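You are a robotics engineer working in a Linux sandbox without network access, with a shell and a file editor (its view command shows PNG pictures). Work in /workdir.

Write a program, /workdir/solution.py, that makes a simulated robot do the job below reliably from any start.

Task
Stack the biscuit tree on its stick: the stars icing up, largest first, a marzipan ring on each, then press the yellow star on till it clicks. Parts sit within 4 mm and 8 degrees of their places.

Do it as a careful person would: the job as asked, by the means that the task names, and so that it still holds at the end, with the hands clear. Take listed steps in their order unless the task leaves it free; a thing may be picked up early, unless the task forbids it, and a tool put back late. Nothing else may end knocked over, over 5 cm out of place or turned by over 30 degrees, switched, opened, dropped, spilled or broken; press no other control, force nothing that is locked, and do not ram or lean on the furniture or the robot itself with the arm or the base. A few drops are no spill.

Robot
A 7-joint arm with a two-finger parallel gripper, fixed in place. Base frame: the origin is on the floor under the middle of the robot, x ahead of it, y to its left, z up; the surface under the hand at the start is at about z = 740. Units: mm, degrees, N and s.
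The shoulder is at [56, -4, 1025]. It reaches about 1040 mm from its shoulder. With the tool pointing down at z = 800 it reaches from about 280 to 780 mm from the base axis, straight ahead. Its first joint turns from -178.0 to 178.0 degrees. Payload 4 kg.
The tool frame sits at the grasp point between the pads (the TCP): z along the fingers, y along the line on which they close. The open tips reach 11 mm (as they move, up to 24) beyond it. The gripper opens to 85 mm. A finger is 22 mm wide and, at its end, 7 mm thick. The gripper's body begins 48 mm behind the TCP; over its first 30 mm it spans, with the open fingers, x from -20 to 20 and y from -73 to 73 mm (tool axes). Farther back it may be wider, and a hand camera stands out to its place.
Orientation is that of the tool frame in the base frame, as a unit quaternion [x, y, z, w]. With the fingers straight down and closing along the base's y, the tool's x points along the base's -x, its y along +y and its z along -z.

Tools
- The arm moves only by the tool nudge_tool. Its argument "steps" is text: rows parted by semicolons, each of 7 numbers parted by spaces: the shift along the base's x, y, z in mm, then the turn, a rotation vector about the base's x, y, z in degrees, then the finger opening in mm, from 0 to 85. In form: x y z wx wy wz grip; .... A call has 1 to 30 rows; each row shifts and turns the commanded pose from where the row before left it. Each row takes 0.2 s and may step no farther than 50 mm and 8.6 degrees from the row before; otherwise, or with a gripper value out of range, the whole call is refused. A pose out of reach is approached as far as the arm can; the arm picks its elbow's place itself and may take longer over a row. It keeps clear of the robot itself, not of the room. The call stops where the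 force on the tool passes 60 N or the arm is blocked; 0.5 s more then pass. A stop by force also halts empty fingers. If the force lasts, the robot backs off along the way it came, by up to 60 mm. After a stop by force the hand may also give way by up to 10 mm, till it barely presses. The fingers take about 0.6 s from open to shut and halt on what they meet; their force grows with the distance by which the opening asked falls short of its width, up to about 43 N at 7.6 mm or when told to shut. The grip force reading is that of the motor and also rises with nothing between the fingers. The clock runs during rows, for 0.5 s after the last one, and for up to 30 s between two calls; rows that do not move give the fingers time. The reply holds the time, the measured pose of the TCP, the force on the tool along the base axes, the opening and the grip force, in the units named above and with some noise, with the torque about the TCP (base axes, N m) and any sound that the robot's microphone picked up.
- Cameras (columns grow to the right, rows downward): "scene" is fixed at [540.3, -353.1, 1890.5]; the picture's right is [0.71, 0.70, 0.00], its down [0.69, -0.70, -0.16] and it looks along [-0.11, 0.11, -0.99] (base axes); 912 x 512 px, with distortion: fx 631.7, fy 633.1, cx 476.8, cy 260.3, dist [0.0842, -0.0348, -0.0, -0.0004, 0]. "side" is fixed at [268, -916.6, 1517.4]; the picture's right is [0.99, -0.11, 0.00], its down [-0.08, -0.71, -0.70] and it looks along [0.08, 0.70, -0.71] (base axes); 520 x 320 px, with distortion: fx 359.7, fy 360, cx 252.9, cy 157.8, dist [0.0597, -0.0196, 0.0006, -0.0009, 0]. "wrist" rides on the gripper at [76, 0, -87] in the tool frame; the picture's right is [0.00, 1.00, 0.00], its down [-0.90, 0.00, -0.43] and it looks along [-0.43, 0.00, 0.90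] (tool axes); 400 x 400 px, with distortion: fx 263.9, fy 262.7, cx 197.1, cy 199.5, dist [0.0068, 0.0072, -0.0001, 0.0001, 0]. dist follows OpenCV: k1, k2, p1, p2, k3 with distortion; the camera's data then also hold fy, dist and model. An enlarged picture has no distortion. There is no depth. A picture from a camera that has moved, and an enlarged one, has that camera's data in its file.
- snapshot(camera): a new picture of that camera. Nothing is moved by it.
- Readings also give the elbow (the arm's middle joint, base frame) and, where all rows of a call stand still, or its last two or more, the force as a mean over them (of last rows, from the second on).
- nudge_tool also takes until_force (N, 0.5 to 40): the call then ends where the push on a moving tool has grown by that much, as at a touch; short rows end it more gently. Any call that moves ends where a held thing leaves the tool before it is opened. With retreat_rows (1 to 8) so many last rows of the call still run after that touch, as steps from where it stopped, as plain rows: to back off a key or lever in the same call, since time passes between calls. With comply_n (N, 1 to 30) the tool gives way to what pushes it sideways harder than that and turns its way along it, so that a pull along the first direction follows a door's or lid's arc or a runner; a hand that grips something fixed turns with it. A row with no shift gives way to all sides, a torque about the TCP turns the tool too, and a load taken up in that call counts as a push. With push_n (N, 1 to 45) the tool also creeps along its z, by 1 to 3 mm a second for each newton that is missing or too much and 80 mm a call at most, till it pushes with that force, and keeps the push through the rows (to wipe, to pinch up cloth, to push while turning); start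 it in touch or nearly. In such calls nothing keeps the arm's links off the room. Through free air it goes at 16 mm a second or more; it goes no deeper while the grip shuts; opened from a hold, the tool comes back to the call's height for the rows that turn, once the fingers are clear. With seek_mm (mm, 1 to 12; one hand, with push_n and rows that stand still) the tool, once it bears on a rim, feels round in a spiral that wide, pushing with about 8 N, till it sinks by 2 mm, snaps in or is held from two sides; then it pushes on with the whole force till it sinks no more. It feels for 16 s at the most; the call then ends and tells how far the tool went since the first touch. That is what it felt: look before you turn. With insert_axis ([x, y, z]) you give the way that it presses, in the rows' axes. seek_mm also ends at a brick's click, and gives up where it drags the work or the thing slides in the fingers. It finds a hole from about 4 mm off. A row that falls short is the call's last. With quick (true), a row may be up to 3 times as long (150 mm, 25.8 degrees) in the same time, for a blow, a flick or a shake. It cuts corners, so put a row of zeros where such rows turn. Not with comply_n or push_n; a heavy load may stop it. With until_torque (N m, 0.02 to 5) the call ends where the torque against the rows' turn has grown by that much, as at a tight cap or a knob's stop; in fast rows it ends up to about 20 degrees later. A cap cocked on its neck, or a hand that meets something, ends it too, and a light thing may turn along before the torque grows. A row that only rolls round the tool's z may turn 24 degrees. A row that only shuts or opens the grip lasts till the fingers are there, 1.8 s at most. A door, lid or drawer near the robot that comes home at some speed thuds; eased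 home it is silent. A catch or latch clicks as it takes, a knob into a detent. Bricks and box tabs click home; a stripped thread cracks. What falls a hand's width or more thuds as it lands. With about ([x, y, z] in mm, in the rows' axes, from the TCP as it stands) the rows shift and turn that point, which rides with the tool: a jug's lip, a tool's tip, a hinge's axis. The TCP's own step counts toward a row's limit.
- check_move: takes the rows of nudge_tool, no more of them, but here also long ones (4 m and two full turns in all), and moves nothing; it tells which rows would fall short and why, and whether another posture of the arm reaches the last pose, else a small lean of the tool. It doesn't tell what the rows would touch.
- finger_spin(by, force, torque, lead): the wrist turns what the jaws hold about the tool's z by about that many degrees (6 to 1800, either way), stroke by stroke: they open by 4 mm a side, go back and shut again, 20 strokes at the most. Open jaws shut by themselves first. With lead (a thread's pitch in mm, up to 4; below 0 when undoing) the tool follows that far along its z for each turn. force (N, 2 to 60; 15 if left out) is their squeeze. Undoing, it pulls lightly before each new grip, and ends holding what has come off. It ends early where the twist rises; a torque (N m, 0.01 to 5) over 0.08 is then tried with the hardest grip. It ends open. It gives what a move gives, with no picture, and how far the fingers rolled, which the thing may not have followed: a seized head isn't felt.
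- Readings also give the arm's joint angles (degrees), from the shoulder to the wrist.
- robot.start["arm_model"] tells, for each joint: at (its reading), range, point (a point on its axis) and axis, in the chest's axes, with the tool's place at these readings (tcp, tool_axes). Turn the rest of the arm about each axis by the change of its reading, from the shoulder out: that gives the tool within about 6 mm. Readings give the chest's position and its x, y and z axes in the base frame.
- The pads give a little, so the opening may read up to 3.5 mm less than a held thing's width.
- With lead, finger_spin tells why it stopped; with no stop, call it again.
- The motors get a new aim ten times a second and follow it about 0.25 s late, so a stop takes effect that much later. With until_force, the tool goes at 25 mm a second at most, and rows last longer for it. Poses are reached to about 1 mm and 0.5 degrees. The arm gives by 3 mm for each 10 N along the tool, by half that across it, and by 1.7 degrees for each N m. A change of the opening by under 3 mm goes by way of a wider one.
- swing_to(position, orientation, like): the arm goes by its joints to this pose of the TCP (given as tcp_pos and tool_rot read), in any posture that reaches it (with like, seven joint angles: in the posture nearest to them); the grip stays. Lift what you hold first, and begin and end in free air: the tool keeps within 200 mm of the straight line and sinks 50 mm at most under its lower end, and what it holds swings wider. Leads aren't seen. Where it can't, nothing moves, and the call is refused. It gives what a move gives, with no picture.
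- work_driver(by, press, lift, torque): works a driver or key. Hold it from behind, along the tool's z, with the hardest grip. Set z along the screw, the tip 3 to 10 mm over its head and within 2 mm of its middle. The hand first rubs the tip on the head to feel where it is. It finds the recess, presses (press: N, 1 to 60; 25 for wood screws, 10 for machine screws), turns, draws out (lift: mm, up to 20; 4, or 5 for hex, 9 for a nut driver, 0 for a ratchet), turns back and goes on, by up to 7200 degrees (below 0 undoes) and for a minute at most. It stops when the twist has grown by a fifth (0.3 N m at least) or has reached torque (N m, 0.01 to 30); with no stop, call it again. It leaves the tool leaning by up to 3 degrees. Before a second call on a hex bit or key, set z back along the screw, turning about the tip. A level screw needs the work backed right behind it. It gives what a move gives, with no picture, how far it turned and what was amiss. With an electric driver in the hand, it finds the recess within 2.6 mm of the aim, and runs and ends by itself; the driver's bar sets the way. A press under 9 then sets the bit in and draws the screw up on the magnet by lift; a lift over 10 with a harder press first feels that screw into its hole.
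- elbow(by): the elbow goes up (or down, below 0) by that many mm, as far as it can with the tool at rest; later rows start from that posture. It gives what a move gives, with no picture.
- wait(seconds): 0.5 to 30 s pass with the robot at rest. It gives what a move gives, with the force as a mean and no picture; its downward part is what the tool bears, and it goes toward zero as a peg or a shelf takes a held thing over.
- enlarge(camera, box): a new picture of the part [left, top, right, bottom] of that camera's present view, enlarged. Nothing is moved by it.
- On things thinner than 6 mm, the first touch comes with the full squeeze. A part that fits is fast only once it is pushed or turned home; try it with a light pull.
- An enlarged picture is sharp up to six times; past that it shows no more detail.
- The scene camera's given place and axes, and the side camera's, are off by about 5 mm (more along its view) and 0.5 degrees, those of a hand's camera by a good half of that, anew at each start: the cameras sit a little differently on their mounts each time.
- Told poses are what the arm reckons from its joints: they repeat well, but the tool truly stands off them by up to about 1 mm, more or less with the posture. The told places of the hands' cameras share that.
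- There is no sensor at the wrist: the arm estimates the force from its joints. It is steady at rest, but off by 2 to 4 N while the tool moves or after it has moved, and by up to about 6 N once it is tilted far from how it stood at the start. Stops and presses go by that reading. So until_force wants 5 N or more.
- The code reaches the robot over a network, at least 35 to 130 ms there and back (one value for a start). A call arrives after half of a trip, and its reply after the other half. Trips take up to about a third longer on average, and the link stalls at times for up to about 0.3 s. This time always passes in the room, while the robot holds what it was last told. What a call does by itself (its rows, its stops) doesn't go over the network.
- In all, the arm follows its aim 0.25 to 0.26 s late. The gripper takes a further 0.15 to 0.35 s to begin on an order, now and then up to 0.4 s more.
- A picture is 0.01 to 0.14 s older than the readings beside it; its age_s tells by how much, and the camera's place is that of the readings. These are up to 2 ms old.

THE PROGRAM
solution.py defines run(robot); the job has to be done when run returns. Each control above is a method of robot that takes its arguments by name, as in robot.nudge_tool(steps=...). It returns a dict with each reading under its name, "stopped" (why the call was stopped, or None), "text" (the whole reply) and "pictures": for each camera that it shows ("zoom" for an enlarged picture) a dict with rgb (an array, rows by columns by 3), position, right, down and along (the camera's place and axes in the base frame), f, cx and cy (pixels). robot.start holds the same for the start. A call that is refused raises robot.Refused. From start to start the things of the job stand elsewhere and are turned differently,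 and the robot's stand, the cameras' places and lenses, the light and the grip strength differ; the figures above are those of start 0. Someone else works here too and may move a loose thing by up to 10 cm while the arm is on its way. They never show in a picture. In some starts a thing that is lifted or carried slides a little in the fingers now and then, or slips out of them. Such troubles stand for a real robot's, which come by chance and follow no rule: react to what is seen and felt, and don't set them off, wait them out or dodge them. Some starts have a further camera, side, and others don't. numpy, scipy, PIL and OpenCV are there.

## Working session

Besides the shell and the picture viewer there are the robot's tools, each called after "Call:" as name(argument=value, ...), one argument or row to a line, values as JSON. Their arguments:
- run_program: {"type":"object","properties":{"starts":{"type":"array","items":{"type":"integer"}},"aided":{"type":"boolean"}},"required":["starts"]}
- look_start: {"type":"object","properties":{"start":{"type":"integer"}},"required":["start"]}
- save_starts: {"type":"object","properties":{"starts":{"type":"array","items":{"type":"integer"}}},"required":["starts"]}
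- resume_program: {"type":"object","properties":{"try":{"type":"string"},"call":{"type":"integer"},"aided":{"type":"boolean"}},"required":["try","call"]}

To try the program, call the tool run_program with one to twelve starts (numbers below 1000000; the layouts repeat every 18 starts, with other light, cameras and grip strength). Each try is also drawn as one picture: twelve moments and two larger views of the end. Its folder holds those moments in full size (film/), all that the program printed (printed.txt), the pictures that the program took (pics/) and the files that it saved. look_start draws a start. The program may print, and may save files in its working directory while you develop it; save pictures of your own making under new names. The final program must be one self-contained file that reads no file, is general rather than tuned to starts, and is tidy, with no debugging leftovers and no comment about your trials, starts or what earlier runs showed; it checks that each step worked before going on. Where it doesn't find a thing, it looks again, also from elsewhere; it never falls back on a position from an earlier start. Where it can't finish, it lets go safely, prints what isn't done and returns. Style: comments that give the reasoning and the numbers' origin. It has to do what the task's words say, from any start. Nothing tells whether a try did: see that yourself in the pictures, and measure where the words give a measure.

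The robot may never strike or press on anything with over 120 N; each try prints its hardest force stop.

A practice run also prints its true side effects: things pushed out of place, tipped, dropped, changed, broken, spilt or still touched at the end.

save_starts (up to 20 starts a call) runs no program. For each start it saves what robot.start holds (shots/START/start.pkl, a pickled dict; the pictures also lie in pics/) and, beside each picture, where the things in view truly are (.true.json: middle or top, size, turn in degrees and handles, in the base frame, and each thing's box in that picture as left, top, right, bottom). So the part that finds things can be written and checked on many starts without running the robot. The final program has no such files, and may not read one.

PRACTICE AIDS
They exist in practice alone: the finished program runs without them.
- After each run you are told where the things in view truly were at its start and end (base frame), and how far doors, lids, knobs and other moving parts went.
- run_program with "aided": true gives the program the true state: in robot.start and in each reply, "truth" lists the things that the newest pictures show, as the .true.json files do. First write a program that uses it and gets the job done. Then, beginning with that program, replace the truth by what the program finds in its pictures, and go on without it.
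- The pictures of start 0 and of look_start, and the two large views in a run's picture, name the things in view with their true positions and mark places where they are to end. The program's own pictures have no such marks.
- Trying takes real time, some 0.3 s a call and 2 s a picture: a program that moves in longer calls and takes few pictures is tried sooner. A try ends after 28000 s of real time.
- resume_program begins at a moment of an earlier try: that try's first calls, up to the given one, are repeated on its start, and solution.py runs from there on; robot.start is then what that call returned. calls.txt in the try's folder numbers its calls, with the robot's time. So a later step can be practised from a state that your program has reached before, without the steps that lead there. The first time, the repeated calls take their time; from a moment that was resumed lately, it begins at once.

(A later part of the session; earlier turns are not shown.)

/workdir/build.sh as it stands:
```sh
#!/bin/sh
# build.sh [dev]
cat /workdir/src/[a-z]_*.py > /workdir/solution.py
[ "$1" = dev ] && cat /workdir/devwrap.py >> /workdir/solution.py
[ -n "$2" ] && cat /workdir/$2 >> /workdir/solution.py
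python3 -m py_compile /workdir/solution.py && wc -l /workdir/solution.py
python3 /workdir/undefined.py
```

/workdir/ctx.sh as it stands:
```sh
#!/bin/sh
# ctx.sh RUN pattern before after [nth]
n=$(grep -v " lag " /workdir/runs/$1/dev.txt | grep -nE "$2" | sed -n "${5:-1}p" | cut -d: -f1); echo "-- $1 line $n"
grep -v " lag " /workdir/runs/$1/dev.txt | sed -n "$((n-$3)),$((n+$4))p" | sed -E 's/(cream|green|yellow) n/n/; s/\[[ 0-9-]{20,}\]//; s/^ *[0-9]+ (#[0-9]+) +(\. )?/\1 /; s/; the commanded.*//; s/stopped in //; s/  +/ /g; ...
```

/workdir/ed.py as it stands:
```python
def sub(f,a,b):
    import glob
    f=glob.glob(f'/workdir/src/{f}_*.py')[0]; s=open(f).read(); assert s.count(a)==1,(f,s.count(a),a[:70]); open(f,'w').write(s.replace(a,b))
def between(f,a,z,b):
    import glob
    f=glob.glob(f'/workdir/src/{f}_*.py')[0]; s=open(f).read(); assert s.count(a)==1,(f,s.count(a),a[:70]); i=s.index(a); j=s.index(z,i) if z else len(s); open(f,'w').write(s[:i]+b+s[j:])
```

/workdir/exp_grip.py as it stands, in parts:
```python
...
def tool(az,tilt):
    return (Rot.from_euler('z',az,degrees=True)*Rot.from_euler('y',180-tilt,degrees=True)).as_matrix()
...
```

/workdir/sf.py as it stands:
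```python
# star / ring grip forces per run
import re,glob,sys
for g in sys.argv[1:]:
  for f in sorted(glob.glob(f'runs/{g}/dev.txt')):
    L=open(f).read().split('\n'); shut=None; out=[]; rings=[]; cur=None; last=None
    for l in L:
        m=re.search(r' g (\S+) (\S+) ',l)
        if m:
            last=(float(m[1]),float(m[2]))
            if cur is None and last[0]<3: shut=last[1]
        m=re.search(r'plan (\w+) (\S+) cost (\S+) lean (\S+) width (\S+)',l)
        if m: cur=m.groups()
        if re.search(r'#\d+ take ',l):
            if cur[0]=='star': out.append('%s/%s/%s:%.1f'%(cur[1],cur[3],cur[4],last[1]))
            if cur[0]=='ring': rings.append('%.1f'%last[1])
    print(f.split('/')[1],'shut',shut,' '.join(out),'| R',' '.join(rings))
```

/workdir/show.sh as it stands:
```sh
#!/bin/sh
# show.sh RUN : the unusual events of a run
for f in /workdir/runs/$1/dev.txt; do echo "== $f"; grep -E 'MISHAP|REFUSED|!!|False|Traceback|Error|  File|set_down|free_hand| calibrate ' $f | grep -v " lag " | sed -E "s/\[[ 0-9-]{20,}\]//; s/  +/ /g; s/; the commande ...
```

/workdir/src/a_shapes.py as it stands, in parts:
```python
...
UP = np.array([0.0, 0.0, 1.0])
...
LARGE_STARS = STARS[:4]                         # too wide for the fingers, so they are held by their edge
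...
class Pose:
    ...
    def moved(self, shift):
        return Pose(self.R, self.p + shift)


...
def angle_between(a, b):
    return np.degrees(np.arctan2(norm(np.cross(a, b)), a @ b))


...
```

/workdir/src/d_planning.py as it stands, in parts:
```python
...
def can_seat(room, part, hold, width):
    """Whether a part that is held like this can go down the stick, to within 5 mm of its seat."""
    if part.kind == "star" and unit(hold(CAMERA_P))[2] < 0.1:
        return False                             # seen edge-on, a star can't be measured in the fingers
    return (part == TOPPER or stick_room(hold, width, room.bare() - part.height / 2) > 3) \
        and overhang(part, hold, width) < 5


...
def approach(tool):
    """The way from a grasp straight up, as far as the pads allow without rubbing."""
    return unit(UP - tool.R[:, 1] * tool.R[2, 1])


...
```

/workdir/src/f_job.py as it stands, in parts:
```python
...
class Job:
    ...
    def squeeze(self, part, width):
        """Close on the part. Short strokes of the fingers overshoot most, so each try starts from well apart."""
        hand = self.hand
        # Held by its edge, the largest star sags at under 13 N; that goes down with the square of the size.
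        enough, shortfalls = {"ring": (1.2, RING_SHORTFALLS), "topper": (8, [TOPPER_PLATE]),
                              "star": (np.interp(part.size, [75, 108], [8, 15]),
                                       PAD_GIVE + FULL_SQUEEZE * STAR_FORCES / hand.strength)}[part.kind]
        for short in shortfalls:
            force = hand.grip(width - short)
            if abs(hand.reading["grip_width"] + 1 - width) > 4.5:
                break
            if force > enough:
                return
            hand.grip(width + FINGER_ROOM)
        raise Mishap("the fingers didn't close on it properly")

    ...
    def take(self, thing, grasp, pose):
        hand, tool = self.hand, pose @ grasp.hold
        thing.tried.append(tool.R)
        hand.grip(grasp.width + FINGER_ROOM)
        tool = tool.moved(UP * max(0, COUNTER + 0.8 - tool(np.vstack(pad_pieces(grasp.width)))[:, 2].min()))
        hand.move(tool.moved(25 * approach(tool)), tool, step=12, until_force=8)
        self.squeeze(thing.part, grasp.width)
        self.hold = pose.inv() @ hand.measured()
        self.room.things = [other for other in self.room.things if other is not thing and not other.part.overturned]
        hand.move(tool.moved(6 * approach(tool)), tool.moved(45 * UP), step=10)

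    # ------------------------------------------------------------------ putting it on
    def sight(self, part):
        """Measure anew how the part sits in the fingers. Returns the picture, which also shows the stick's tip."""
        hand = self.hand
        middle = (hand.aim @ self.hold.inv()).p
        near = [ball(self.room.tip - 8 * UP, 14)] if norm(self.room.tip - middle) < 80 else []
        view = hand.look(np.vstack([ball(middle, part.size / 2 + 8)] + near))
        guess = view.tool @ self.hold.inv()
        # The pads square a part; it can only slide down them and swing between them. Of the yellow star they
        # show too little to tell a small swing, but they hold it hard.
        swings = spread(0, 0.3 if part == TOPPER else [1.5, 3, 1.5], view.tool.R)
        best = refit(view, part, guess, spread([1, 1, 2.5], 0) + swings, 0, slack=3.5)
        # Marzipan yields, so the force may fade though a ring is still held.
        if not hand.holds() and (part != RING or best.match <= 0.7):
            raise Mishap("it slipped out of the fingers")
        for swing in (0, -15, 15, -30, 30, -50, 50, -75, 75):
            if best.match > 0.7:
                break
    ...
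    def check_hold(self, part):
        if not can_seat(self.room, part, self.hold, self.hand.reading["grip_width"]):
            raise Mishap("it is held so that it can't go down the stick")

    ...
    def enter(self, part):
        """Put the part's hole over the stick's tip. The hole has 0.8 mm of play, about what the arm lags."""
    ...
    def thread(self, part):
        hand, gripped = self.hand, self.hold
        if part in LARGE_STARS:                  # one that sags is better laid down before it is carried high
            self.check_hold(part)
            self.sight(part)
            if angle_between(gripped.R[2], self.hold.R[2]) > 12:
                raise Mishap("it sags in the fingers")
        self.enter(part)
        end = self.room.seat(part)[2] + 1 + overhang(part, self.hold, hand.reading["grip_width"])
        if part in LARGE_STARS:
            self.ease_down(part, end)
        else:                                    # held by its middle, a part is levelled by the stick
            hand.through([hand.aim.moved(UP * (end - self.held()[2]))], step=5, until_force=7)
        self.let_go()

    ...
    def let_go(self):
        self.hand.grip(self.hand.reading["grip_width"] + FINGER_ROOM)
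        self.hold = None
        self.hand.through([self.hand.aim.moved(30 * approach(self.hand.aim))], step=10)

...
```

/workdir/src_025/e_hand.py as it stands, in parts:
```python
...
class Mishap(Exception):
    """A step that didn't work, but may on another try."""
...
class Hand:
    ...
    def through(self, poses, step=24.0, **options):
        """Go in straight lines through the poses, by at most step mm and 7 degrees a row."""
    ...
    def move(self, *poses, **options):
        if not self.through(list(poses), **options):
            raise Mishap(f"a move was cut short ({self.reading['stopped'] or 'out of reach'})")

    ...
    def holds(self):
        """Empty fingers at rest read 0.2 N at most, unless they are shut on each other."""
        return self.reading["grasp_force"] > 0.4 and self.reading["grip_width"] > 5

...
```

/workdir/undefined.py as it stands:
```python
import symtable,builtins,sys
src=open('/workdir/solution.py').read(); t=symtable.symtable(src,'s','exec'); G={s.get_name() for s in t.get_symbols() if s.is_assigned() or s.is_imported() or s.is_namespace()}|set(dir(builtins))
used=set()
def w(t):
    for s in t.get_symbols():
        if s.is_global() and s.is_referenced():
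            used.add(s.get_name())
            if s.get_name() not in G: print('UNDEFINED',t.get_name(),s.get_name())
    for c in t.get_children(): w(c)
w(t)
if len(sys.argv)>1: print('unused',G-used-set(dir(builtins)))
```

Call:
run_program(
  starts=[11,7,10,2,3,4],
  aided=true,
)

```text
start 11: the program ran to its end; ended at 738 s after 549 calls; force stops 0; side effects: none; picture: runs/031_start11/film.png
truly, at the start (base frame, mm): tree stand middle [579.0, -183.0, 834.0], turned -132.0 degrees; star biscuit middle [488.0, -40.0, 745.0], turned -50.0 degrees; marzipan ring middle [685.0, 37.0, 764.0], turned 123.0 degrees; star biscuit middle [213.0, -394.0, 755.0], turned 135.0 degrees; marzipan ring middle [987.0, -5.0, 746.0], turned -11.0 degrees; star biscuit middle [504.0, -399.0, 763.0], turned 141.0 degrees; marzipan ring middle [379.0, -88.0, 746.0], turned 64.0 degrees; star biscuit middle [870.0, -53.0, 763.0], turned -44.0 degrees; marzipan ring middle [290.0, -220.0, 764.0], turned -139.0 degrees; star biscuit middle [303.0, -468.0, 759.0], turned 124.0 degrees; marzipan ring middle [419.0, -487.0, 746.0], turned -82.0 degrees; star biscuit middle [773.0, 138.0, 755.0], turned -103.0 degrees; marzipan ring middle [368.0, -201.0, 764.0], turned -81.0 degrees; star biscuit middle [441.0, -150.0, 745.0], turned -57.0 degrees; marzipan ring middle [182.0, -267.0, 746.0], turned -67.0 degrees; sugar star middle [361.0, -416.0, 781.0], turned -79.0 degrees
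truly, at the end (base frame, mm): tree stand middle [579.0, -183.0, 834.0], turned -132.0 degrees; star biscuit middle [580.0, -184.0, 765.0], turned -15.0 degrees; marzipan ring middle [579.0, -183.0, 776.0], turned 81.0 degrees; star biscuit middle [580.0, -183.0, 787.0], turned 150.0 degrees; marzipan ring middle [580.0, -183.0, 863.0], turned -115.0 degrees; star biscuit middle [579.0, -184.0, 809.0], turned 165.0 degrees; marzipan ring middle [580.0, -184.0, 819.0], turned -159.0 degrees; star biscuit middle [580.0, -183.0, 830.0], turned -105.0 degrees; marzipan ring middle [579.0, -184.0, 841.0], turned 23.0 degrees; star biscuit middle [579.0, -184.0, 852.0], turned 165.0 degrees; marzipan ring middle [579.0, -183.0, 907.0], turned -83.0 degrees; star biscuit middle [579.0, -184.0, 874.0], turned 105.0 degrees; marzipan ring middle [580.0, -184.0, 798.0], turned 90.0 degrees; star biscuit middle [579.0, -184.0, 896.0], turned 90.0 degrees; marzipan ring middle [580.0, -183.0, 885.0], turned 41.0 degrees; sugar star middle [579.0, -183.0, 939.0], turned -15.0 degrees
stacked 15 real 759 cpu 54

start 7: the program ran to its end; ended at 886 s after 615 calls; force stops 0; side effects: none; picture: runs/031_start7/film.png
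truly, at the start (base frame, mm): tree stand middle [562.0, -200.0, 834.0], turned -146.0 degrees; star biscuit middle [818.0, -99.0, 758.0], turned -87.0 degrees; marzipan ring middle [455.0, -148.0, 746.0], turned -150.0 degrees; star biscuit middle [361.0, -329.0, 763.0], turned 138.0 degrees; marzipan ring middle [452.0, -21.0, 746.0], turned 77.0 degrees; star biscuit middle [519.0, -417.0, 757.0], turned -120.0 degrees; marzipan ring middle [528.0, -71.0, 746.0], turned 122.0 degrees; star biscuit middle [736.0, 110.0, 761.0], turned -44.0 degrees; marzipan ring middle [373.0, -503.0, 764.0], turned 4.0 degrees; star biscuit middle [232.0, -448.0, 745.0], turned -16.0 degrees; marzipan ring middle [366.0, -176.0, 751.0], turned 133.0 degrees; star biscuit middle [679.0, 192.0, 745.0], turned -32.0 degrees; marzipan ring middle [436.0, -279.0, 764.0], turned -158.0 degrees; star biscuit middle [721.0, -252.0, 745.0], turned -156.0 degrees; marzipan ring middle [394.0, -142.0, 746.0], turned 41.0 degrees; sugar star middle [174.0, -290.0, 763.0], turned 63.0 degrees
truly, at the end (base frame, mm): tree stand middle [562.0, -200.0, 834.0], turned -146.0 degrees; star biscuit middle [561.0, -200.0, 765.0], turned -45.0 degrees; marzipan ring middle [563.0, -199.0, 907.0], turned 4.0 degrees; star biscuit middle [562.0, -200.0, 787.0], turned 135.0 degrees; marzipan ring middle [562.0, -201.0, 841.0], turned 46.0 degrees; star biscuit middle [562.0, -200.0, 809.0], turned -59.0 degrees; marzipan ring middle [562.0, -200.0, 798.0], turned 103.0 degrees; star biscuit middle [562.0, -201.0, 830.0], turned -45.0 degrees; marzipan ring middle [563.0, -199.0, 863.0], turned -132.0 degrees; star biscuit middle [562.0, -200.0, 852.0], turned 45.0 degrees; marzipan ring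 middle [562.0, -200.0, 885.0], turned -79.0 degrees; star biscuit middle [562.0, -200.0, 874.0], turned 150.0 degrees; marzipan ring middle [562.0, -199.0, 776.0], turned 40.0 degrees; star biscuit middle [563.0, -200.0, 896.0], turned 165.0 degrees; marzipan ring middle [563.0, -200.0, 819.0], turned 57.0 degrees; sugar star middle [562.0, -200.0, 939.0], turned -105.0 degrees
stacked 15 real 915 cpu 58

start 10: the program ran to its end; ended at 780 s after 564 calls; force stops 0; side effects: none; picture: runs/031_start10/film.png
truly, at the start (base frame, mm): tree stand middle [362.0, -481.0, 834.0], turned 86.0 degrees; star biscuit middle [548.0, -608.0, 763.0], turned -164.0 degrees; marzipan ring middle [735.0, -515.0, 746.0], turned -71.0 degrees; star biscuit middle [114.0, -481.0, 763.0], turned -157.0 degrees; marzipan ring middle [390.0, -599.0, 746.0], turned 14.0 degrees; star biscuit middle [260.0, -685.0, 745.0], turned -90.0 degrees; marzipan ring middle [474.0, -375.0, 746.0], turned -55.0 degrees; star biscuit middle [610.0, -469.0, 763.0], turned 169.0 degrees; marzipan ring middle [430.0, -657.0, 746.0], turned -55.0 degrees; star biscuit middle [-9.0, -534.0, 745.0], turned -105.0 degrees; marzipan ring middle [471.0, -519.0, 746.0], turned 94.0 degrees; star biscuit middle [717.0, -612.0, 759.0], turned -161.0 degrees; marzipan ring middle [291.0, -337.0, 746.0], turned 24.0 degrees; star biscuit middle [688.0, -326.0, 745.0], turned 83.0 degrees; marzipan ring middle [119.0, -662.0, 746.0], turned 175.0 degrees; sugar star middle [30.0, -430.0, 763.0], turned 89.0 degrees
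truly, at the end (base frame, mm): tree stand middle [362.0, -481.0, 834.0], turned 86.0 degrees; star biscuit middle [363.0, -480.0, 765.0], turned 150.0 degrees; marzipan ring middle [362.0, -481.0, 885.0], turned 145.0 degrees; star biscuit middle [362.0, -481.0, 787.0], turned -120.0 degrees; marzipan ring middle [362.0, -481.0, 776.0], turned -140.0 degrees; star biscuit middle [361.0, -481.0, 809.0], turned -75.0 degrees; marzipan ring middle [362.0, -481.0, 841.0], turned -42.0 degrees; star biscuit middle [362.0, -481.0, 830.0], turned 135.0 degrees; marzipan ring middle [362.0, -481.0, 819.0], turned 157.0 degrees; star biscuit middle [361.0, -481.0, 852.0], turned 135.0 degrees; marzipan ring middle [363.0, -481.0, 907.0], turned 95.0 degrees; star biscuit middle [362.0, -480.0, 874.0], turned 60.0 degrees; marzipan ring middle [362.0, -481.0, 798.0], turned -166.0 degrees; star biscuit middle [362.0, -481.0, 896.0], turned 30.0 degrees; marzipan ring middle [362.0, -481.0, 863.0], turned 121.0 degrees; sugar star middle [362.0, -481.0, 939.0], turned -180.0 degrees
stacked 15 real 806 cpu 58

start 2: the program ran to its end; ended at 792 s after 573 calls; force stops 0; side effects: none; picture: runs/031_start2/film.png
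truly, at the start (base frame, mm): tree stand middle [610.0, -116.0, 834.0], turned -129.0 degrees; star biscuit middle [802.0, -183.0, 745.0], turned 92.0 degrees; marzipan ring middle [821.0, 20.0, 764.0], turned 115.0 degrees; star biscuit middle [379.0, -416.0, 763.0], turned 47.0 degrees; marzipan ring middle [488.0, -6.0, 746.0], turned 19.0 degrees; star biscuit middle [580.0, -495.0, 756.0], turned -66.0 degrees; marzipan ring middle [534.0, 59.0, 746.0], turned -48.0 degrees; star biscuit middle [899.0, 82.0, 762.0], turned -58.0 degrees; marzipan ring middle [454.0, -164.0, 746.0], turned -9.0 degrees; star biscuit middle [420.0, -519.0, 761.0], turned -66.0 degrees; marzipan ring middle [511.0, -301.0, 764.0], turned 117.0 degrees; star biscuit middle [893.0, -55.0, 763.0], turned -89.0 degrees; marzipan ring middle [470.0, -79.0, 746.0], turned 164.0 degrees; star biscuit middle [768.0, -24.0, 763.0], turned -77.0 degrees; marzipan ring middle [341.0, -268.0, 764.0], turned -119.0 degrees; sugar star middle [220.0, -257.0, 763.0], turned 118.0 degrees
truly, at the end (base frame, mm): tree stand middle [610.0, -116.0, 834.0], turned -129.0 degrees; star biscuit middle [610.0, -115.0, 765.0], turned 135.0 degrees; marzipan ring middle [609.0, -115.0, 907.0], turned 172.0 degrees; star biscuit middle [610.0, -115.0, 787.0], turned 120.0 degrees; marzipan ring middle [610.0, -116.0, 776.0], turned -147.0 degrees; star biscuit middle [610.0, -115.0, 809.0], turned -60.0 degrees; marzipan ring middle [610.0, -116.0, 841.0], turned 111.0 degrees; star biscuit middle [610.0, -116.0, 830.0], turned -30.0 degrees; marzipan ring middle [609.0, -116.0, 798.0], turned -26.0 degrees; star biscuit middle [610.0, -115.0, 852.0], turned 165.0 degrees; marzipan ring middle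 [610.0, -116.0, 863.0], turned -39.0 degrees; star biscuit middle [610.0, -116.0, 874.0], turned 0.0 degrees; marzipan ring middle [609.0, -116.0, 819.0], turned -7.0 degrees; star biscuit middle [610.0, -115.0, 896.0], turned -60.0 degrees; marzipan ring middle [609.0, -115.0, 885.0], turned 144.0 degrees; sugar star middle [610.0, -116.0, 939.0], turned 90.0 degrees
stacked 15 real 795 cpu 56

start 3: the program ran to its end; ended at 775 s after 554 calls; force stops 0; side effects: none; picture: runs/031_start3/film.png
truly, at the start (base frame, mm): tree stand middle [625.0, -100.0, 834.0], turned -126.0 degrees; star biscuit middle [779.0, -10.0, 763.0], turned -134.0 degrees; marzipan ring middle [647.0, 197.0, 746.0], turned -90.0 degrees; star biscuit middle [512.0, 7.0, 745.0], turned 142.0 degrees; marzipan ring middle [466.0, -88.0, 746.0], turned 140.0 degrees; star biscuit middle [473.0, -296.0, 763.0], turned 144.0 degrees; marzipan ring middle [730.0, 204.0, 764.0], turned -55.0 degrees; star biscuit middle [846.0, 174.0, 755.0], turned -48.0 degrees; marzipan ring middle [672.0, -224.0, 746.0], turned 103.0 degrees; star biscuit middle [302.0, -338.0, 763.0], turned -148.0 degrees; marzipan ring middle [242.0, -182.0, 746.0], turned -38.0 degrees; star biscuit middle [684.0, 98.0, 763.0], turned -145.0 degrees; marzipan ring middle [345.0, -252.0, 764.0], turned 73.0 degrees; star biscuit middle [868.0, -103.0, 745.0], turned 77.0 degrees; marzipan ring middle [426.0, -377.0, 764.0], turned 36.0 degrees; sugar star middle [608.0, -342.0, 763.0], turned -146.0 degrees
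truly, at the end (base frame, mm): tree stand middle [625.0, -100.0, 834.0], turned -126.0 degrees; star biscuit middle [625.0, -100.0, 765.0], turned -165.0 degrees; marzipan ring middle [625.0, -99.0, 885.0], turned 90.0 degrees; star biscuit middle [626.0, -100.0, 787.0], turned 105.0 degrees; marzipan ring middle [626.0, -100.0, 798.0], turned -9.0 degrees; star biscuit middle [626.0, -100.0, 809.0], turned 150.0 degrees; marzipan ring middle [625.0, -100.0, 819.0], turned -64.0 degrees; star biscuit middle [626.0, -101.0, 830.0], turned -30.0 degrees; marzipan ring middle [625.0, -100.0, 776.0], turned 10.0 degrees; star biscuit middle [626.0, -100.0, 852.0], turned 75.0 degrees; marzipan ring middle [625.0, -100.0, 907.0], turned 135.0 degrees; star biscuit middle [626.0, -101.0, 874.0], turned -135.0 degrees; marzipan ring middle [626.0, -101.0, 841.0], turned -174.0 degrees; star biscuit middle [625.0, -100.0, 896.0], turned -45.0 degrees; marzipan ring middle [626.0, -101.0, 863.0], turned 125.0 degrees; sugar star middle [625.0, -100.0, 939.0], turned -150.0 degrees
stacked 15 real 797 cpu 56

start 4: the program ran to its end; ended at 831 s after 608 calls; force stops 0; side effects: none; picture: runs/031_start4/film.png
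truly, at the start (base frame, mm): tree stand middle [541.0, -293.0, 834.0], turned -136.0 degrees; star biscuit middle [732.0, -258.0, 760.0], turned -57.0 degrees; marzipan ring middle [704.0, 66.0, 746.0], turned 162.0 degrees; star biscuit middle [473.0, -149.0, 745.0], turned -135.0 degrees; marzipan ring middle [809.0, -52.0, 746.0], turned 11.0 degrees; star biscuit middle [338.0, -307.0, 758.0], turned 83.0 degrees; marzipan ring middle [791.0, -124.0, 764.0], turned 34.0 degrees; star biscuit middle [645.0, -33.0, 763.0], turned -43.0 degrees; marzipan ring middle [584.0, -191.0, 746.0], turned -129.0 degrees; star biscuit middle [315.0, -654.0, 754.0], turned 18.0 degrees; marzipan ring middle [147.0, -358.0, 746.0], turned 74.0 degrees; star biscuit middle [667.0, -364.0, 745.0], turned -86.0 degrees; marzipan ring middle [398.0, -391.0, 764.0], turned -140.0 degrees; star biscuit middle [608.0, 58.0, 757.0], turned 146.0 degrees; marzipan ring middle [170.0, -433.0, 746.0], turned 68.0 degrees; sugar star middle [582.0, -402.0, 763.0], turned 55.0 degrees
truly, at the end (base frame, mm): tree stand middle [541.0, -293.0, 834.0], turned -136.0 degrees; star biscuit middle [541.0, -293.0, 765.0], turned -75.0 degrees; marzipan ring middle [541.0, -293.0, 885.0], turned 13.0 degrees; star biscuit middle [542.0, -293.0, 787.0], turned -165.0 degrees; marzipan ring middle [541.0, -293.0, 819.0], turned -126.0 degrees; star biscuit middle [541.0, -293.0, 809.0], turned 30.0 degrees; marzipan ring middle [542.0, -293.0, 798.0], turned -12.0 degrees; star biscuit middle [540.0, -293.0, 830.0], turned -60.0 degrees; marzipan ring middle [542.0, -293.0, 907.0], turned -150.0 degrees; star biscuit middle [542.0, -293.0, 852.0], turned 45.0 degrees; marzipan ring middle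 [541.0, -293.0, 863.0], turned -62.0 degrees; star biscuit middle [541.0, -292.0, 874.0], turned -180.0 degrees; marzipan ring middle [541.0, -293.0, 776.0], turned 90.0 degrees; star biscuit middle [541.0, -294.0, 896.0], turned -135.0 degrees; marzipan ring middle [540.0, -293.0, 841.0], turned -162.0 degrees; sugar star middle [541.0, -293.0, 939.0], turned -105.0 degrees
stacked 15 real 846 cpu 61
```

```bash
cd /workdir; ./show.sh '031*' 170 | grep -vE "free_hand|add False|calibrate|heard: snap"; python3 sf.py '031*'
```

```text
== /workdir/runs/031_start10/dev.txt
 554 #398 MISHAP over_tip it is held so that it can't go down the stick | 143_follow_stand_10 red n1 m0.99 p[ 362.2 -480.9 739.5] d[-0. 0.1 -0. ] tilt0.0 ERR[ 0.2 0.1 -0.
 570 #404 set_down None
 728 #515 sinks False ring24 z -5.3 slid [0.07 0.06 -0.14] tilt 9.4
== /workdir/runs/031_start11/dev.txt
== /workdir/runs/031_start2/dev.txt
 404 #280 set_down None
 729 #521 . nudge [819.5, 16.8, 785.9] F [1.3, 0.3, 2.7] g 22.4 1.2 !! stopped in row 1: the held thing left the tool
== /workdir/runs/031_start3/dev.txt
== /workdir/runs/031_start4/dev.txt
 94 #59 MISHAP sight it can't be made out in the fingers | 20_sight_0 green n8 m0.44 p[ 730.7 -252.1 787.9] d[ 2.8 2.5 -6.7] tilt38.5 ERR[0.7 3.9 0.9] t39 baked n2 m0.24 
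 94 #60 . nudge [657.5, -300.0, 860.9] F [-1.9, -0.6, -0.9] g 52.1 0.0 !! stopped in row 7: the held thing left the tool
 97 #60 MISHAP set_down a move was cut short (stopped in row 7: the held thing left the tool) | 20_sight_0 green n8 m0.44 p[ 730.7 -252.1 787.9] d[ 2.8 2.5 -6.7] tilt38.5
 97 #61 MISHAP sight it slipped out of the fingers | 21_sight_0 green n1 m0.03 p[ 686.8 -323.9 833.6] d[-0.5 -0.5 2. ] tilt14.3 ERR[ 7.8 -24.9 75.6] t15
 104 #67 sees_seated False 23_sees_seated_0 green n6 m0.00 p[ 540.5 -293.1 764.8] d[0. 0. 0.] tilt0.0 ERR[-138.5 5.9 6.8] t15
 113 #71 sees_seated False 25_sees_seated_0 green n6 m0.00 p[ 540.5 -293.1 764.8] d[0. 0. 0.] tilt0.0 ERR[-138.5 5.9 6.8] t15
== /workdir/runs/031_start7/dev.txt
 344 #239 sinks False star88 z -5.6 slid [0.03 -0.03 2.81] tilt 4.4
 403 #291 sinks False ring24 z -5.8 slid [0.11 0.01 -0.08] tilt 7.7
 405 #293 MISHAP over_tip it is held so that it can't go down the stick | 102_follow_stand_5 red n1 m0.81 p[ 562.7 -198.8 739.9] d[-0. 0.1 0. ] tilt0.0 ERR[ 0.7 1.2 -0.1]
 416 #299 set_down None
 823 #567 sinks False ring24 z -5.7 slid [0.09 0.01 -0.06] tilt 9.2
031_start10 shut 30.8 108/20/57:16.3 98/20/52:13.0 88/40/47:12.3 78/25/42:15.7 68/40/68:12.8 58/75/58:12.7 58/25/58:15.7 48/-55/48:17.0 | R 2.6 3.1 2.2 3.4 2.7 2.8 3.9
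031_start11 shut 18.7 108/20/57:15.4 98/20/52:13.9 88/20/47:11.1 78/25/42:11.5 68/40/68:10.8 58/30/58:11.1 48/25/48:11.3 | R 1.5 2.3 2.1 2.9 2.0 2.5 2.3
031_start2 shut 16.1 108/20/57:16.8 98/20/52:12.9 88/25/47:12.9 78/75/42:12.9 78/25/42:13.2 68/40/68:13.1 58/-30/58:15.4 48/25/48:13.2 | R 2.0 2.1 1.5 1.6 2.6 1.2 1.6
031_start3 shut 18.0 108/20/57:17.0 98/20/52:17.0 88/20/47:14.4 78/35/42:14.6 68/40/68:12.4 58/25/58:12.6 48/45/48:13.4 | R 1.5 2.0 2.5 2.1 2.2 2.2 1.2
031_start4 shut 31.3 108/20/57:14.8 108/20/57:14.8 98/20/52:14.6 88/20/47:11.7 78/25/42:9.8 68/40/68:9.5 58/10/58:11.7 48/25/48:11.2 | R 1.7 2.8 2.0 1.6 2.4 2.1 2.5
031_start7 shut 26.9 108/20/57:15.8 98/20/52:12.8 88/20/47:13.1 78/30/42:10.0 68/40/68:10.5 58/25/58:9.7 48/25/48:9.5 | R 2.1 1.8 2.3 1.6 1.9 2.1 2.3 2.7
```

```bash
cd /workdir && W=150 ./ctx.sh 031_start7 "sinks False ring" 8 8 1;  W=150 ./ctx.sh 031_start7 "sinks False ring" 2 14 2 | grep -v nudge; W=150 ./ctx.sh 031_start10 "sinks False ring" 7 14 1 | grep -v nudge; W=150 ./ctx.sh 031_start4 "MISHAP sight" 24 0 1
```

```text
-- 031_start7 line 333
#284 over_tip 98_sight_5 n1 m0.96 p[563.4 -199.3 948.8] d[0.4 -0.5 0. ] tilt1.6 ERR[0.4 0.7 -0.2] t1 wood n2 m1.00 p[562.8 -198.8 927.6] d[0. 0.1 -0.3
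#285 nudge [565.1, -195.5, 960.9] F [-0.3, -1.4, -0.5] g 23.2 2.8 
#286 sight 99_sight_5 n1 m0.97 p[562.2 -198.8 940.1] d[-0.1 -0.1 -0. ] tilt0.1 ERR[0.2 0.2 0.1] t1
#287 aim_from_above ring24 corr[0.00 0.00 0.00] wristtip[-0.10 -0.06 -0.29] 100_aim_from_above_5 n1 m0.61 p[562.7 -198.3 940.3] d[0.7 0.6 0. ] tilt0.6
#288 nudge [566.3, -195.4, 957.6] F [0.4, -1.3, 0.7] g 23.2 2.0 
#289 nudge [565.2, -195.2, 953.4] F [1.1, -1.3, -0.8] g 23.2 2.5 
#290 nudge [566.2, -195.1, 949.4] F [-0.7, -1.6, 0.1] g 23.2 2.2 
#291 sight 101_sight_5 n1 m0.99 p[563.1 -198.7 928.5] d[-0.1 -0.1 -0.1] tilt7.6 ERR[0.1 0.3 0.5] t7
#291 sinks False ring24 z -5.8 slid [0.11 0.01 -0.08] tilt 7.7
#292 nudge [565.6, -195.3, 969.8] F [-0.7, -0.5, -0.1] g 23.2 2.2 
#293 follow_stand [562.8 -198.9 927.9] 102_follow_stand_5 red n1 m0.81 p[562.7 -198.8 739.9] d[-0. 0.1 0. ] tilt0.0 ERR[0.7 1.2 -0.1] t0
#293 MISHAP over_tip it is held so that it can't go down the stick | 102_follow_stand_5 red n1 m0.81 p[562.7 -198.8 739.9] d[-0. 0.1 0. ] tilt0.0 ERR[
#293 PRINT ring 3: it is held so that it can't go down the stick
#294 nudge [565.5, -195.3, 975.5] F [0.7, -2.0, -0.4] g 23.2 2.1 
#295 nudge [384.2, -358.3, 836.0] F [0.6, -1.6, -0.5] g 23.2 2.1 
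#296 nudge [384.4, -357.8, 785.8] F [1.3, -1.3, 0.6] g 23.2 1.7 
#297 nudge [384.3, -357.9, 785.8] F [0.5, -0.8, 0.0] g 34.0 0.1 
-- 031_start7 line 654
#567 sight 188_sight_13 n1 m1.00 p[562.9 -199. 928.5] d[-0.1 -0.1 -0.1] tilt9.1 ERR[-0.1 -0. -0.5] t8
#567 sinks False ring24 z -5.7 slid [0.09 0.01 -0.06] tilt 9.2
#569 follow_stand [562.8 -198.9 927.9] 189_follow_stand_13 red n1 m0.81 p[562.7 -198.8 739.9] d[-0. 0.1 0. ] tilt0.0 ERR[0.7 1.2 -0.1] t0
#571 sight 190_sight_13 n1 m0.99 p[562.6 -197.9 947.9] d[-0. -0.1 -0.1] tilt0.6 ERR[-0.4 0.1 -0.1] t1
#571 over_tip 190_sight_13 n1 m0.99 p[562.6 -197.9 947.9] d[-0. -0.1 -0.1] tilt0.6 ERR[-0.4 0.1 -0.1] t1 wood n2 m0.94 p[563. -198.1 928.9] d[0.3 0.8 
#573 sight 191_sight_13 n1 m0.99 p[563.5 -197.9 940.8] d[-0. -0.1 -0.1] tilt0.5 ERR[-0.5 0.1 -0.2] t2
#574 aim_from_above ring24 corr[2.12 0.07 0.00] wristtip[-0.80 -0.16 1.02] 192_aim_from_above_13 n1 m0.81 p[564.2 -196.5 941. ] d[0.7 1.1 0. ] tilt0.4
#578 sight 193_sight_13 n1 m0.98 p[561.9 -199.7 929. ] d[-0.1 -0.1 -0.1] tilt0.3 ERR[-0.1 -0.7 -1. ] t2
#578 sinks True ring24 z -4.5 slid [0.09 -0.01 -0.05] tilt 0.3
-- 031_start10 line 602
#510 sight 177_sight_13 n1 m0.97 p[362.6 -480.3 939.1] d[-0.2 -0. -0.2] tilt0.1 ERR[-0.4 -0.3 -0.9] t4
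#511 aim_from_above ring24 corr[0.00 0.00 0.00] wristtip[-0.93 -0.30 0.17] 178_aim_from_above_13 n1 m0.00 p[362.6 -480.4 939.3] d[0. 0. 0.] tilt0.1 ER
#515 sight 179_sight_13 n1 m0.96 p[362.6 -480.7 927.7] d[-0.1 -0.1 -0.1] tilt9.5 ERR[-0.4 0.3 -0.3] t7
#515 sinks False ring24 z -5.3 slid [0.07 0.06 -0.14] tilt 9.4
#517 follow_stand [362.2 -481. 927.5] 180_follow_stand_13 red n1 m0.98 p[362.7 -480.7 739.5] d[0.5 0.3 0. ] tilt0.0 ERR[0.7 0.3 -0.5] t0
#519 sight 181_sight_13 n1 m0.88 p[361.9 -480.9 948.1] d[-0.1 0. -0.2] tilt2.4 ERR[-1.1 0.1 -0.9] t3
#520 follow_stand [362.2 -481. 927.5] 182_follow_stand_13 red n1 m0.98 p[362.6 -481.2 739.5] d[0.5 -0.2 -0. ] tilt0.0 ERR[0.6 -0.2 -0.5] t0
#520 over_tip 182_follow_stand_13 red n1 m0.98 p[362.6 -481.2 739.5] d[0.5 -0.2 -0. ] tilt0.0 ERR[0.6 -0.2 -0.5] t0
#522 sight 183_sight_13 n1 m0.90 p[361.9 -481.2 939.4] d[-0.1 -0. -0.1] tilt1.0 ERR[-1.1 -0.2 -1.6] t5
#523 aim_from_above ring24 corr[0.00 0.00 0.00] wristtip[0.00 0.00 0.00] 184_aim_from_above_13 n1 m0.00 p[361.9 -481.3 939.5] d[0. 0. 0.] tilt0.9 ERR[
#527 sight 185_sight_13 n1 m0.88 p[362. -481.1 928. ] d[0. -0. 0.] tilt5.7 ERR[-1. -0.1 -1. ] t1
#527 sinks True ring24 z -5.5 slid [-0.03 0.04 0.04] tilt 5.7
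-- 031_start4 line 57
#36 plan star 108 cost 2.9 lean 20 width 57 q[-22. 62. 0. 51. -2. 63. 168.]
#37 nudge [700.7, -245.0, 916.7] F [-0.7, 1.2, -0.1] g 85.1 0.1 
#38 nudge [696.4, -243.1, 898.8] F [0.1, -0.4, -1.0] g 85.1 0.1 
#39 nudge [696.0, -242.7, 834.4] F [-1.1, 1.4, -1.0] g 85.1 0.1 
#40 reach_for 19_reach_for_0 n2 m0.98 p[732.1 -258.4 759.6] d[1.3 -0.5 -0.1] tilt16.8 ERR[0.1 -0.4 -0.4] t17
#41 nudge [696.0, -243.6, 834.3] F [-2.2, 0.9, 0.1] g 68.3 0.0 
#42 nudge [696.0, -243.7, 834.3] F [-2.2, 0.9, -0.6] g 68.3 0.0 
#43 nudge [697.3, -243.9, 788.9] F [-1.6, 1.1, 0.2] g 68.3 0.0 
#44 nudge [697.8, -244.1, 789.4] F [-1.0, 1.6, -0.2] g 56.8 10.7 
#45 nudge [697.7, -244.0, 789.2] F [-0.7, 2.0, -0.3] g 56.8 11.3 
#46 nudge [697.7, -244.0, 789.3] F [-0.5, 1.2, -0.3] g 68.3 0.1 
#47 nudge [697.7, -244.0, 789.3] F [-1.0, 1.4, -0.6] g 68.3 0.1 
#48 nudge [697.8, -244.0, 789.4] F [-0.4, 1.2, -0.9] g 57.1 11.7 
#49 nudge [697.8, -244.0, 789.3] F [-0.4, 1.0, -0.8] g 57.1 11.7 
#50 nudge [697.7, -244.0, 789.3] F [-0.5, 1.1, -1.1] g 68.3 0.0 
#51 nudge [697.8, -244.1, 789.4] F [-0.4, 1.2, -0.8] g 68.3 0.0 
#52 nudge [697.8, -244.0, 789.4] F [0.1, 1.1, -0.9] g 57.1 12.0 
#53 nudge [697.8, -244.1, 789.4] F [0.3, 1.2, -0.8] g 57.1 11.7 
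#54 nudge [697.4, -244.0, 788.9] F [-1.1, -1.0, 0.7] g 68.3 0.2 
#55 nudge [697.4, -244.0, 788.9] F [-1.1, -0.8, 0.4] g 68.3 0.0 
#56 nudge [697.5, -243.9, 788.9] F [-1.4, -0.9, 0.2] g 57.1 14.8 
#57 nudge [697.5, -243.9, 788.9] F [-1.3, -1.1, 0.3] g 57.1 15.5 
#58 nudge [697.1, -243.8, 834.2] F [-1.2, -0.1, -1.4] g 56.8 14.8 
#58 take 19_reach_for_0 n2 m0.98 p[732.1 -258.4 759.6] d[1.3 -0.5 -0.1] tilt16.8 ERR[0.1 -0.4 -0.4] t17
#59 MISHAP sight it can't be made out in the fingers | 20_sight_0 n8 m0.44 p[730.7 -252.1 787.9] d[2.8 2.5 -6.7] tilt38.5 ERR[0.7 3.9 0.9] t39 baked n
```

```bash
cd /workdir && cat > e32.py <<'E'
from ed import *
sub('f','''        hand, gripped = self.hand, self.hold
        if part in LARGE_STARS:                  # one that sags is better laid down before it is carried high
            self.check_hold(part)
            self.sight(part)
            if angle_between(gripped.R[2], self.hold.R[2]) > 12:
                raise Mishap("it sags in the fingers")
        self.enter(part)
''','''        hand = self.hand
        self.enter(part)
''')
sub('f','''        self.room.things = [other for other in self.room.things if other is not thing and not other.part.overturned]
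        hand.move(tool.moved(6 * approach(tool)), tool.moved(45 * UP), step=10)
''','''        self.room.things = [other for other in self.room.things if other is not thing and not other.part.overturned]
        hand.move(tool.moved(6 * approach(tool)), tool.moved(40 * UP), step=10)
        if len(thing.tried) < 3 and self.sags(thing.part):
            # Its far point is still near the ground, so going back lays it down as it was.
            hand.through([tool], step=10, until_force=7)
            self.room.things.append(thing)
            self.let_go()
            raise Mishap("it sagged in the fingers")

    def sags(self, part):
        """Whether a large star that was gripped to go on the stick has swung down as it was lifted."""
        gripped = self.hold
        if part not in LARGE_STARS or not can_seat(self.room, part, gripped, self.hand.reading["grip_width"]):
            return False
        try:
            self.sight(part)
        except Mishap:
            return self.hand.holds()
        return angle_between(gripped.R[2], self.hold.R[2]) > 12
''')
E
python3 e32.py && ./build.sh dev
cat > chk.py <<'E'
# verdict from a run's printed truth, if the folder has it
import glob,sys,os
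for g in sys.argv[1:]:
    for d in sorted(glob.glob('runs/'+g)): print(d,os.listdir(d))
E
python3 chk.py 031_start4; tail -3 runs/031_start4/printed.txt | cut -c1-200; tail -3 runs/031_start4/calls.txt | cut -c1-200
```

```text
1845 /workdir/solution.py
runs/031_start4 ['film', 'dev.txt', 'calls.txt', 'solution.py', 'printed.txt', 'pics', 'log.pkl', 'film.png']
stacked 15 real 846 cpu 61
606 830.2 s nudge_tool
607 830.2 s enlarge
608 831.3 s nudge_tool
```

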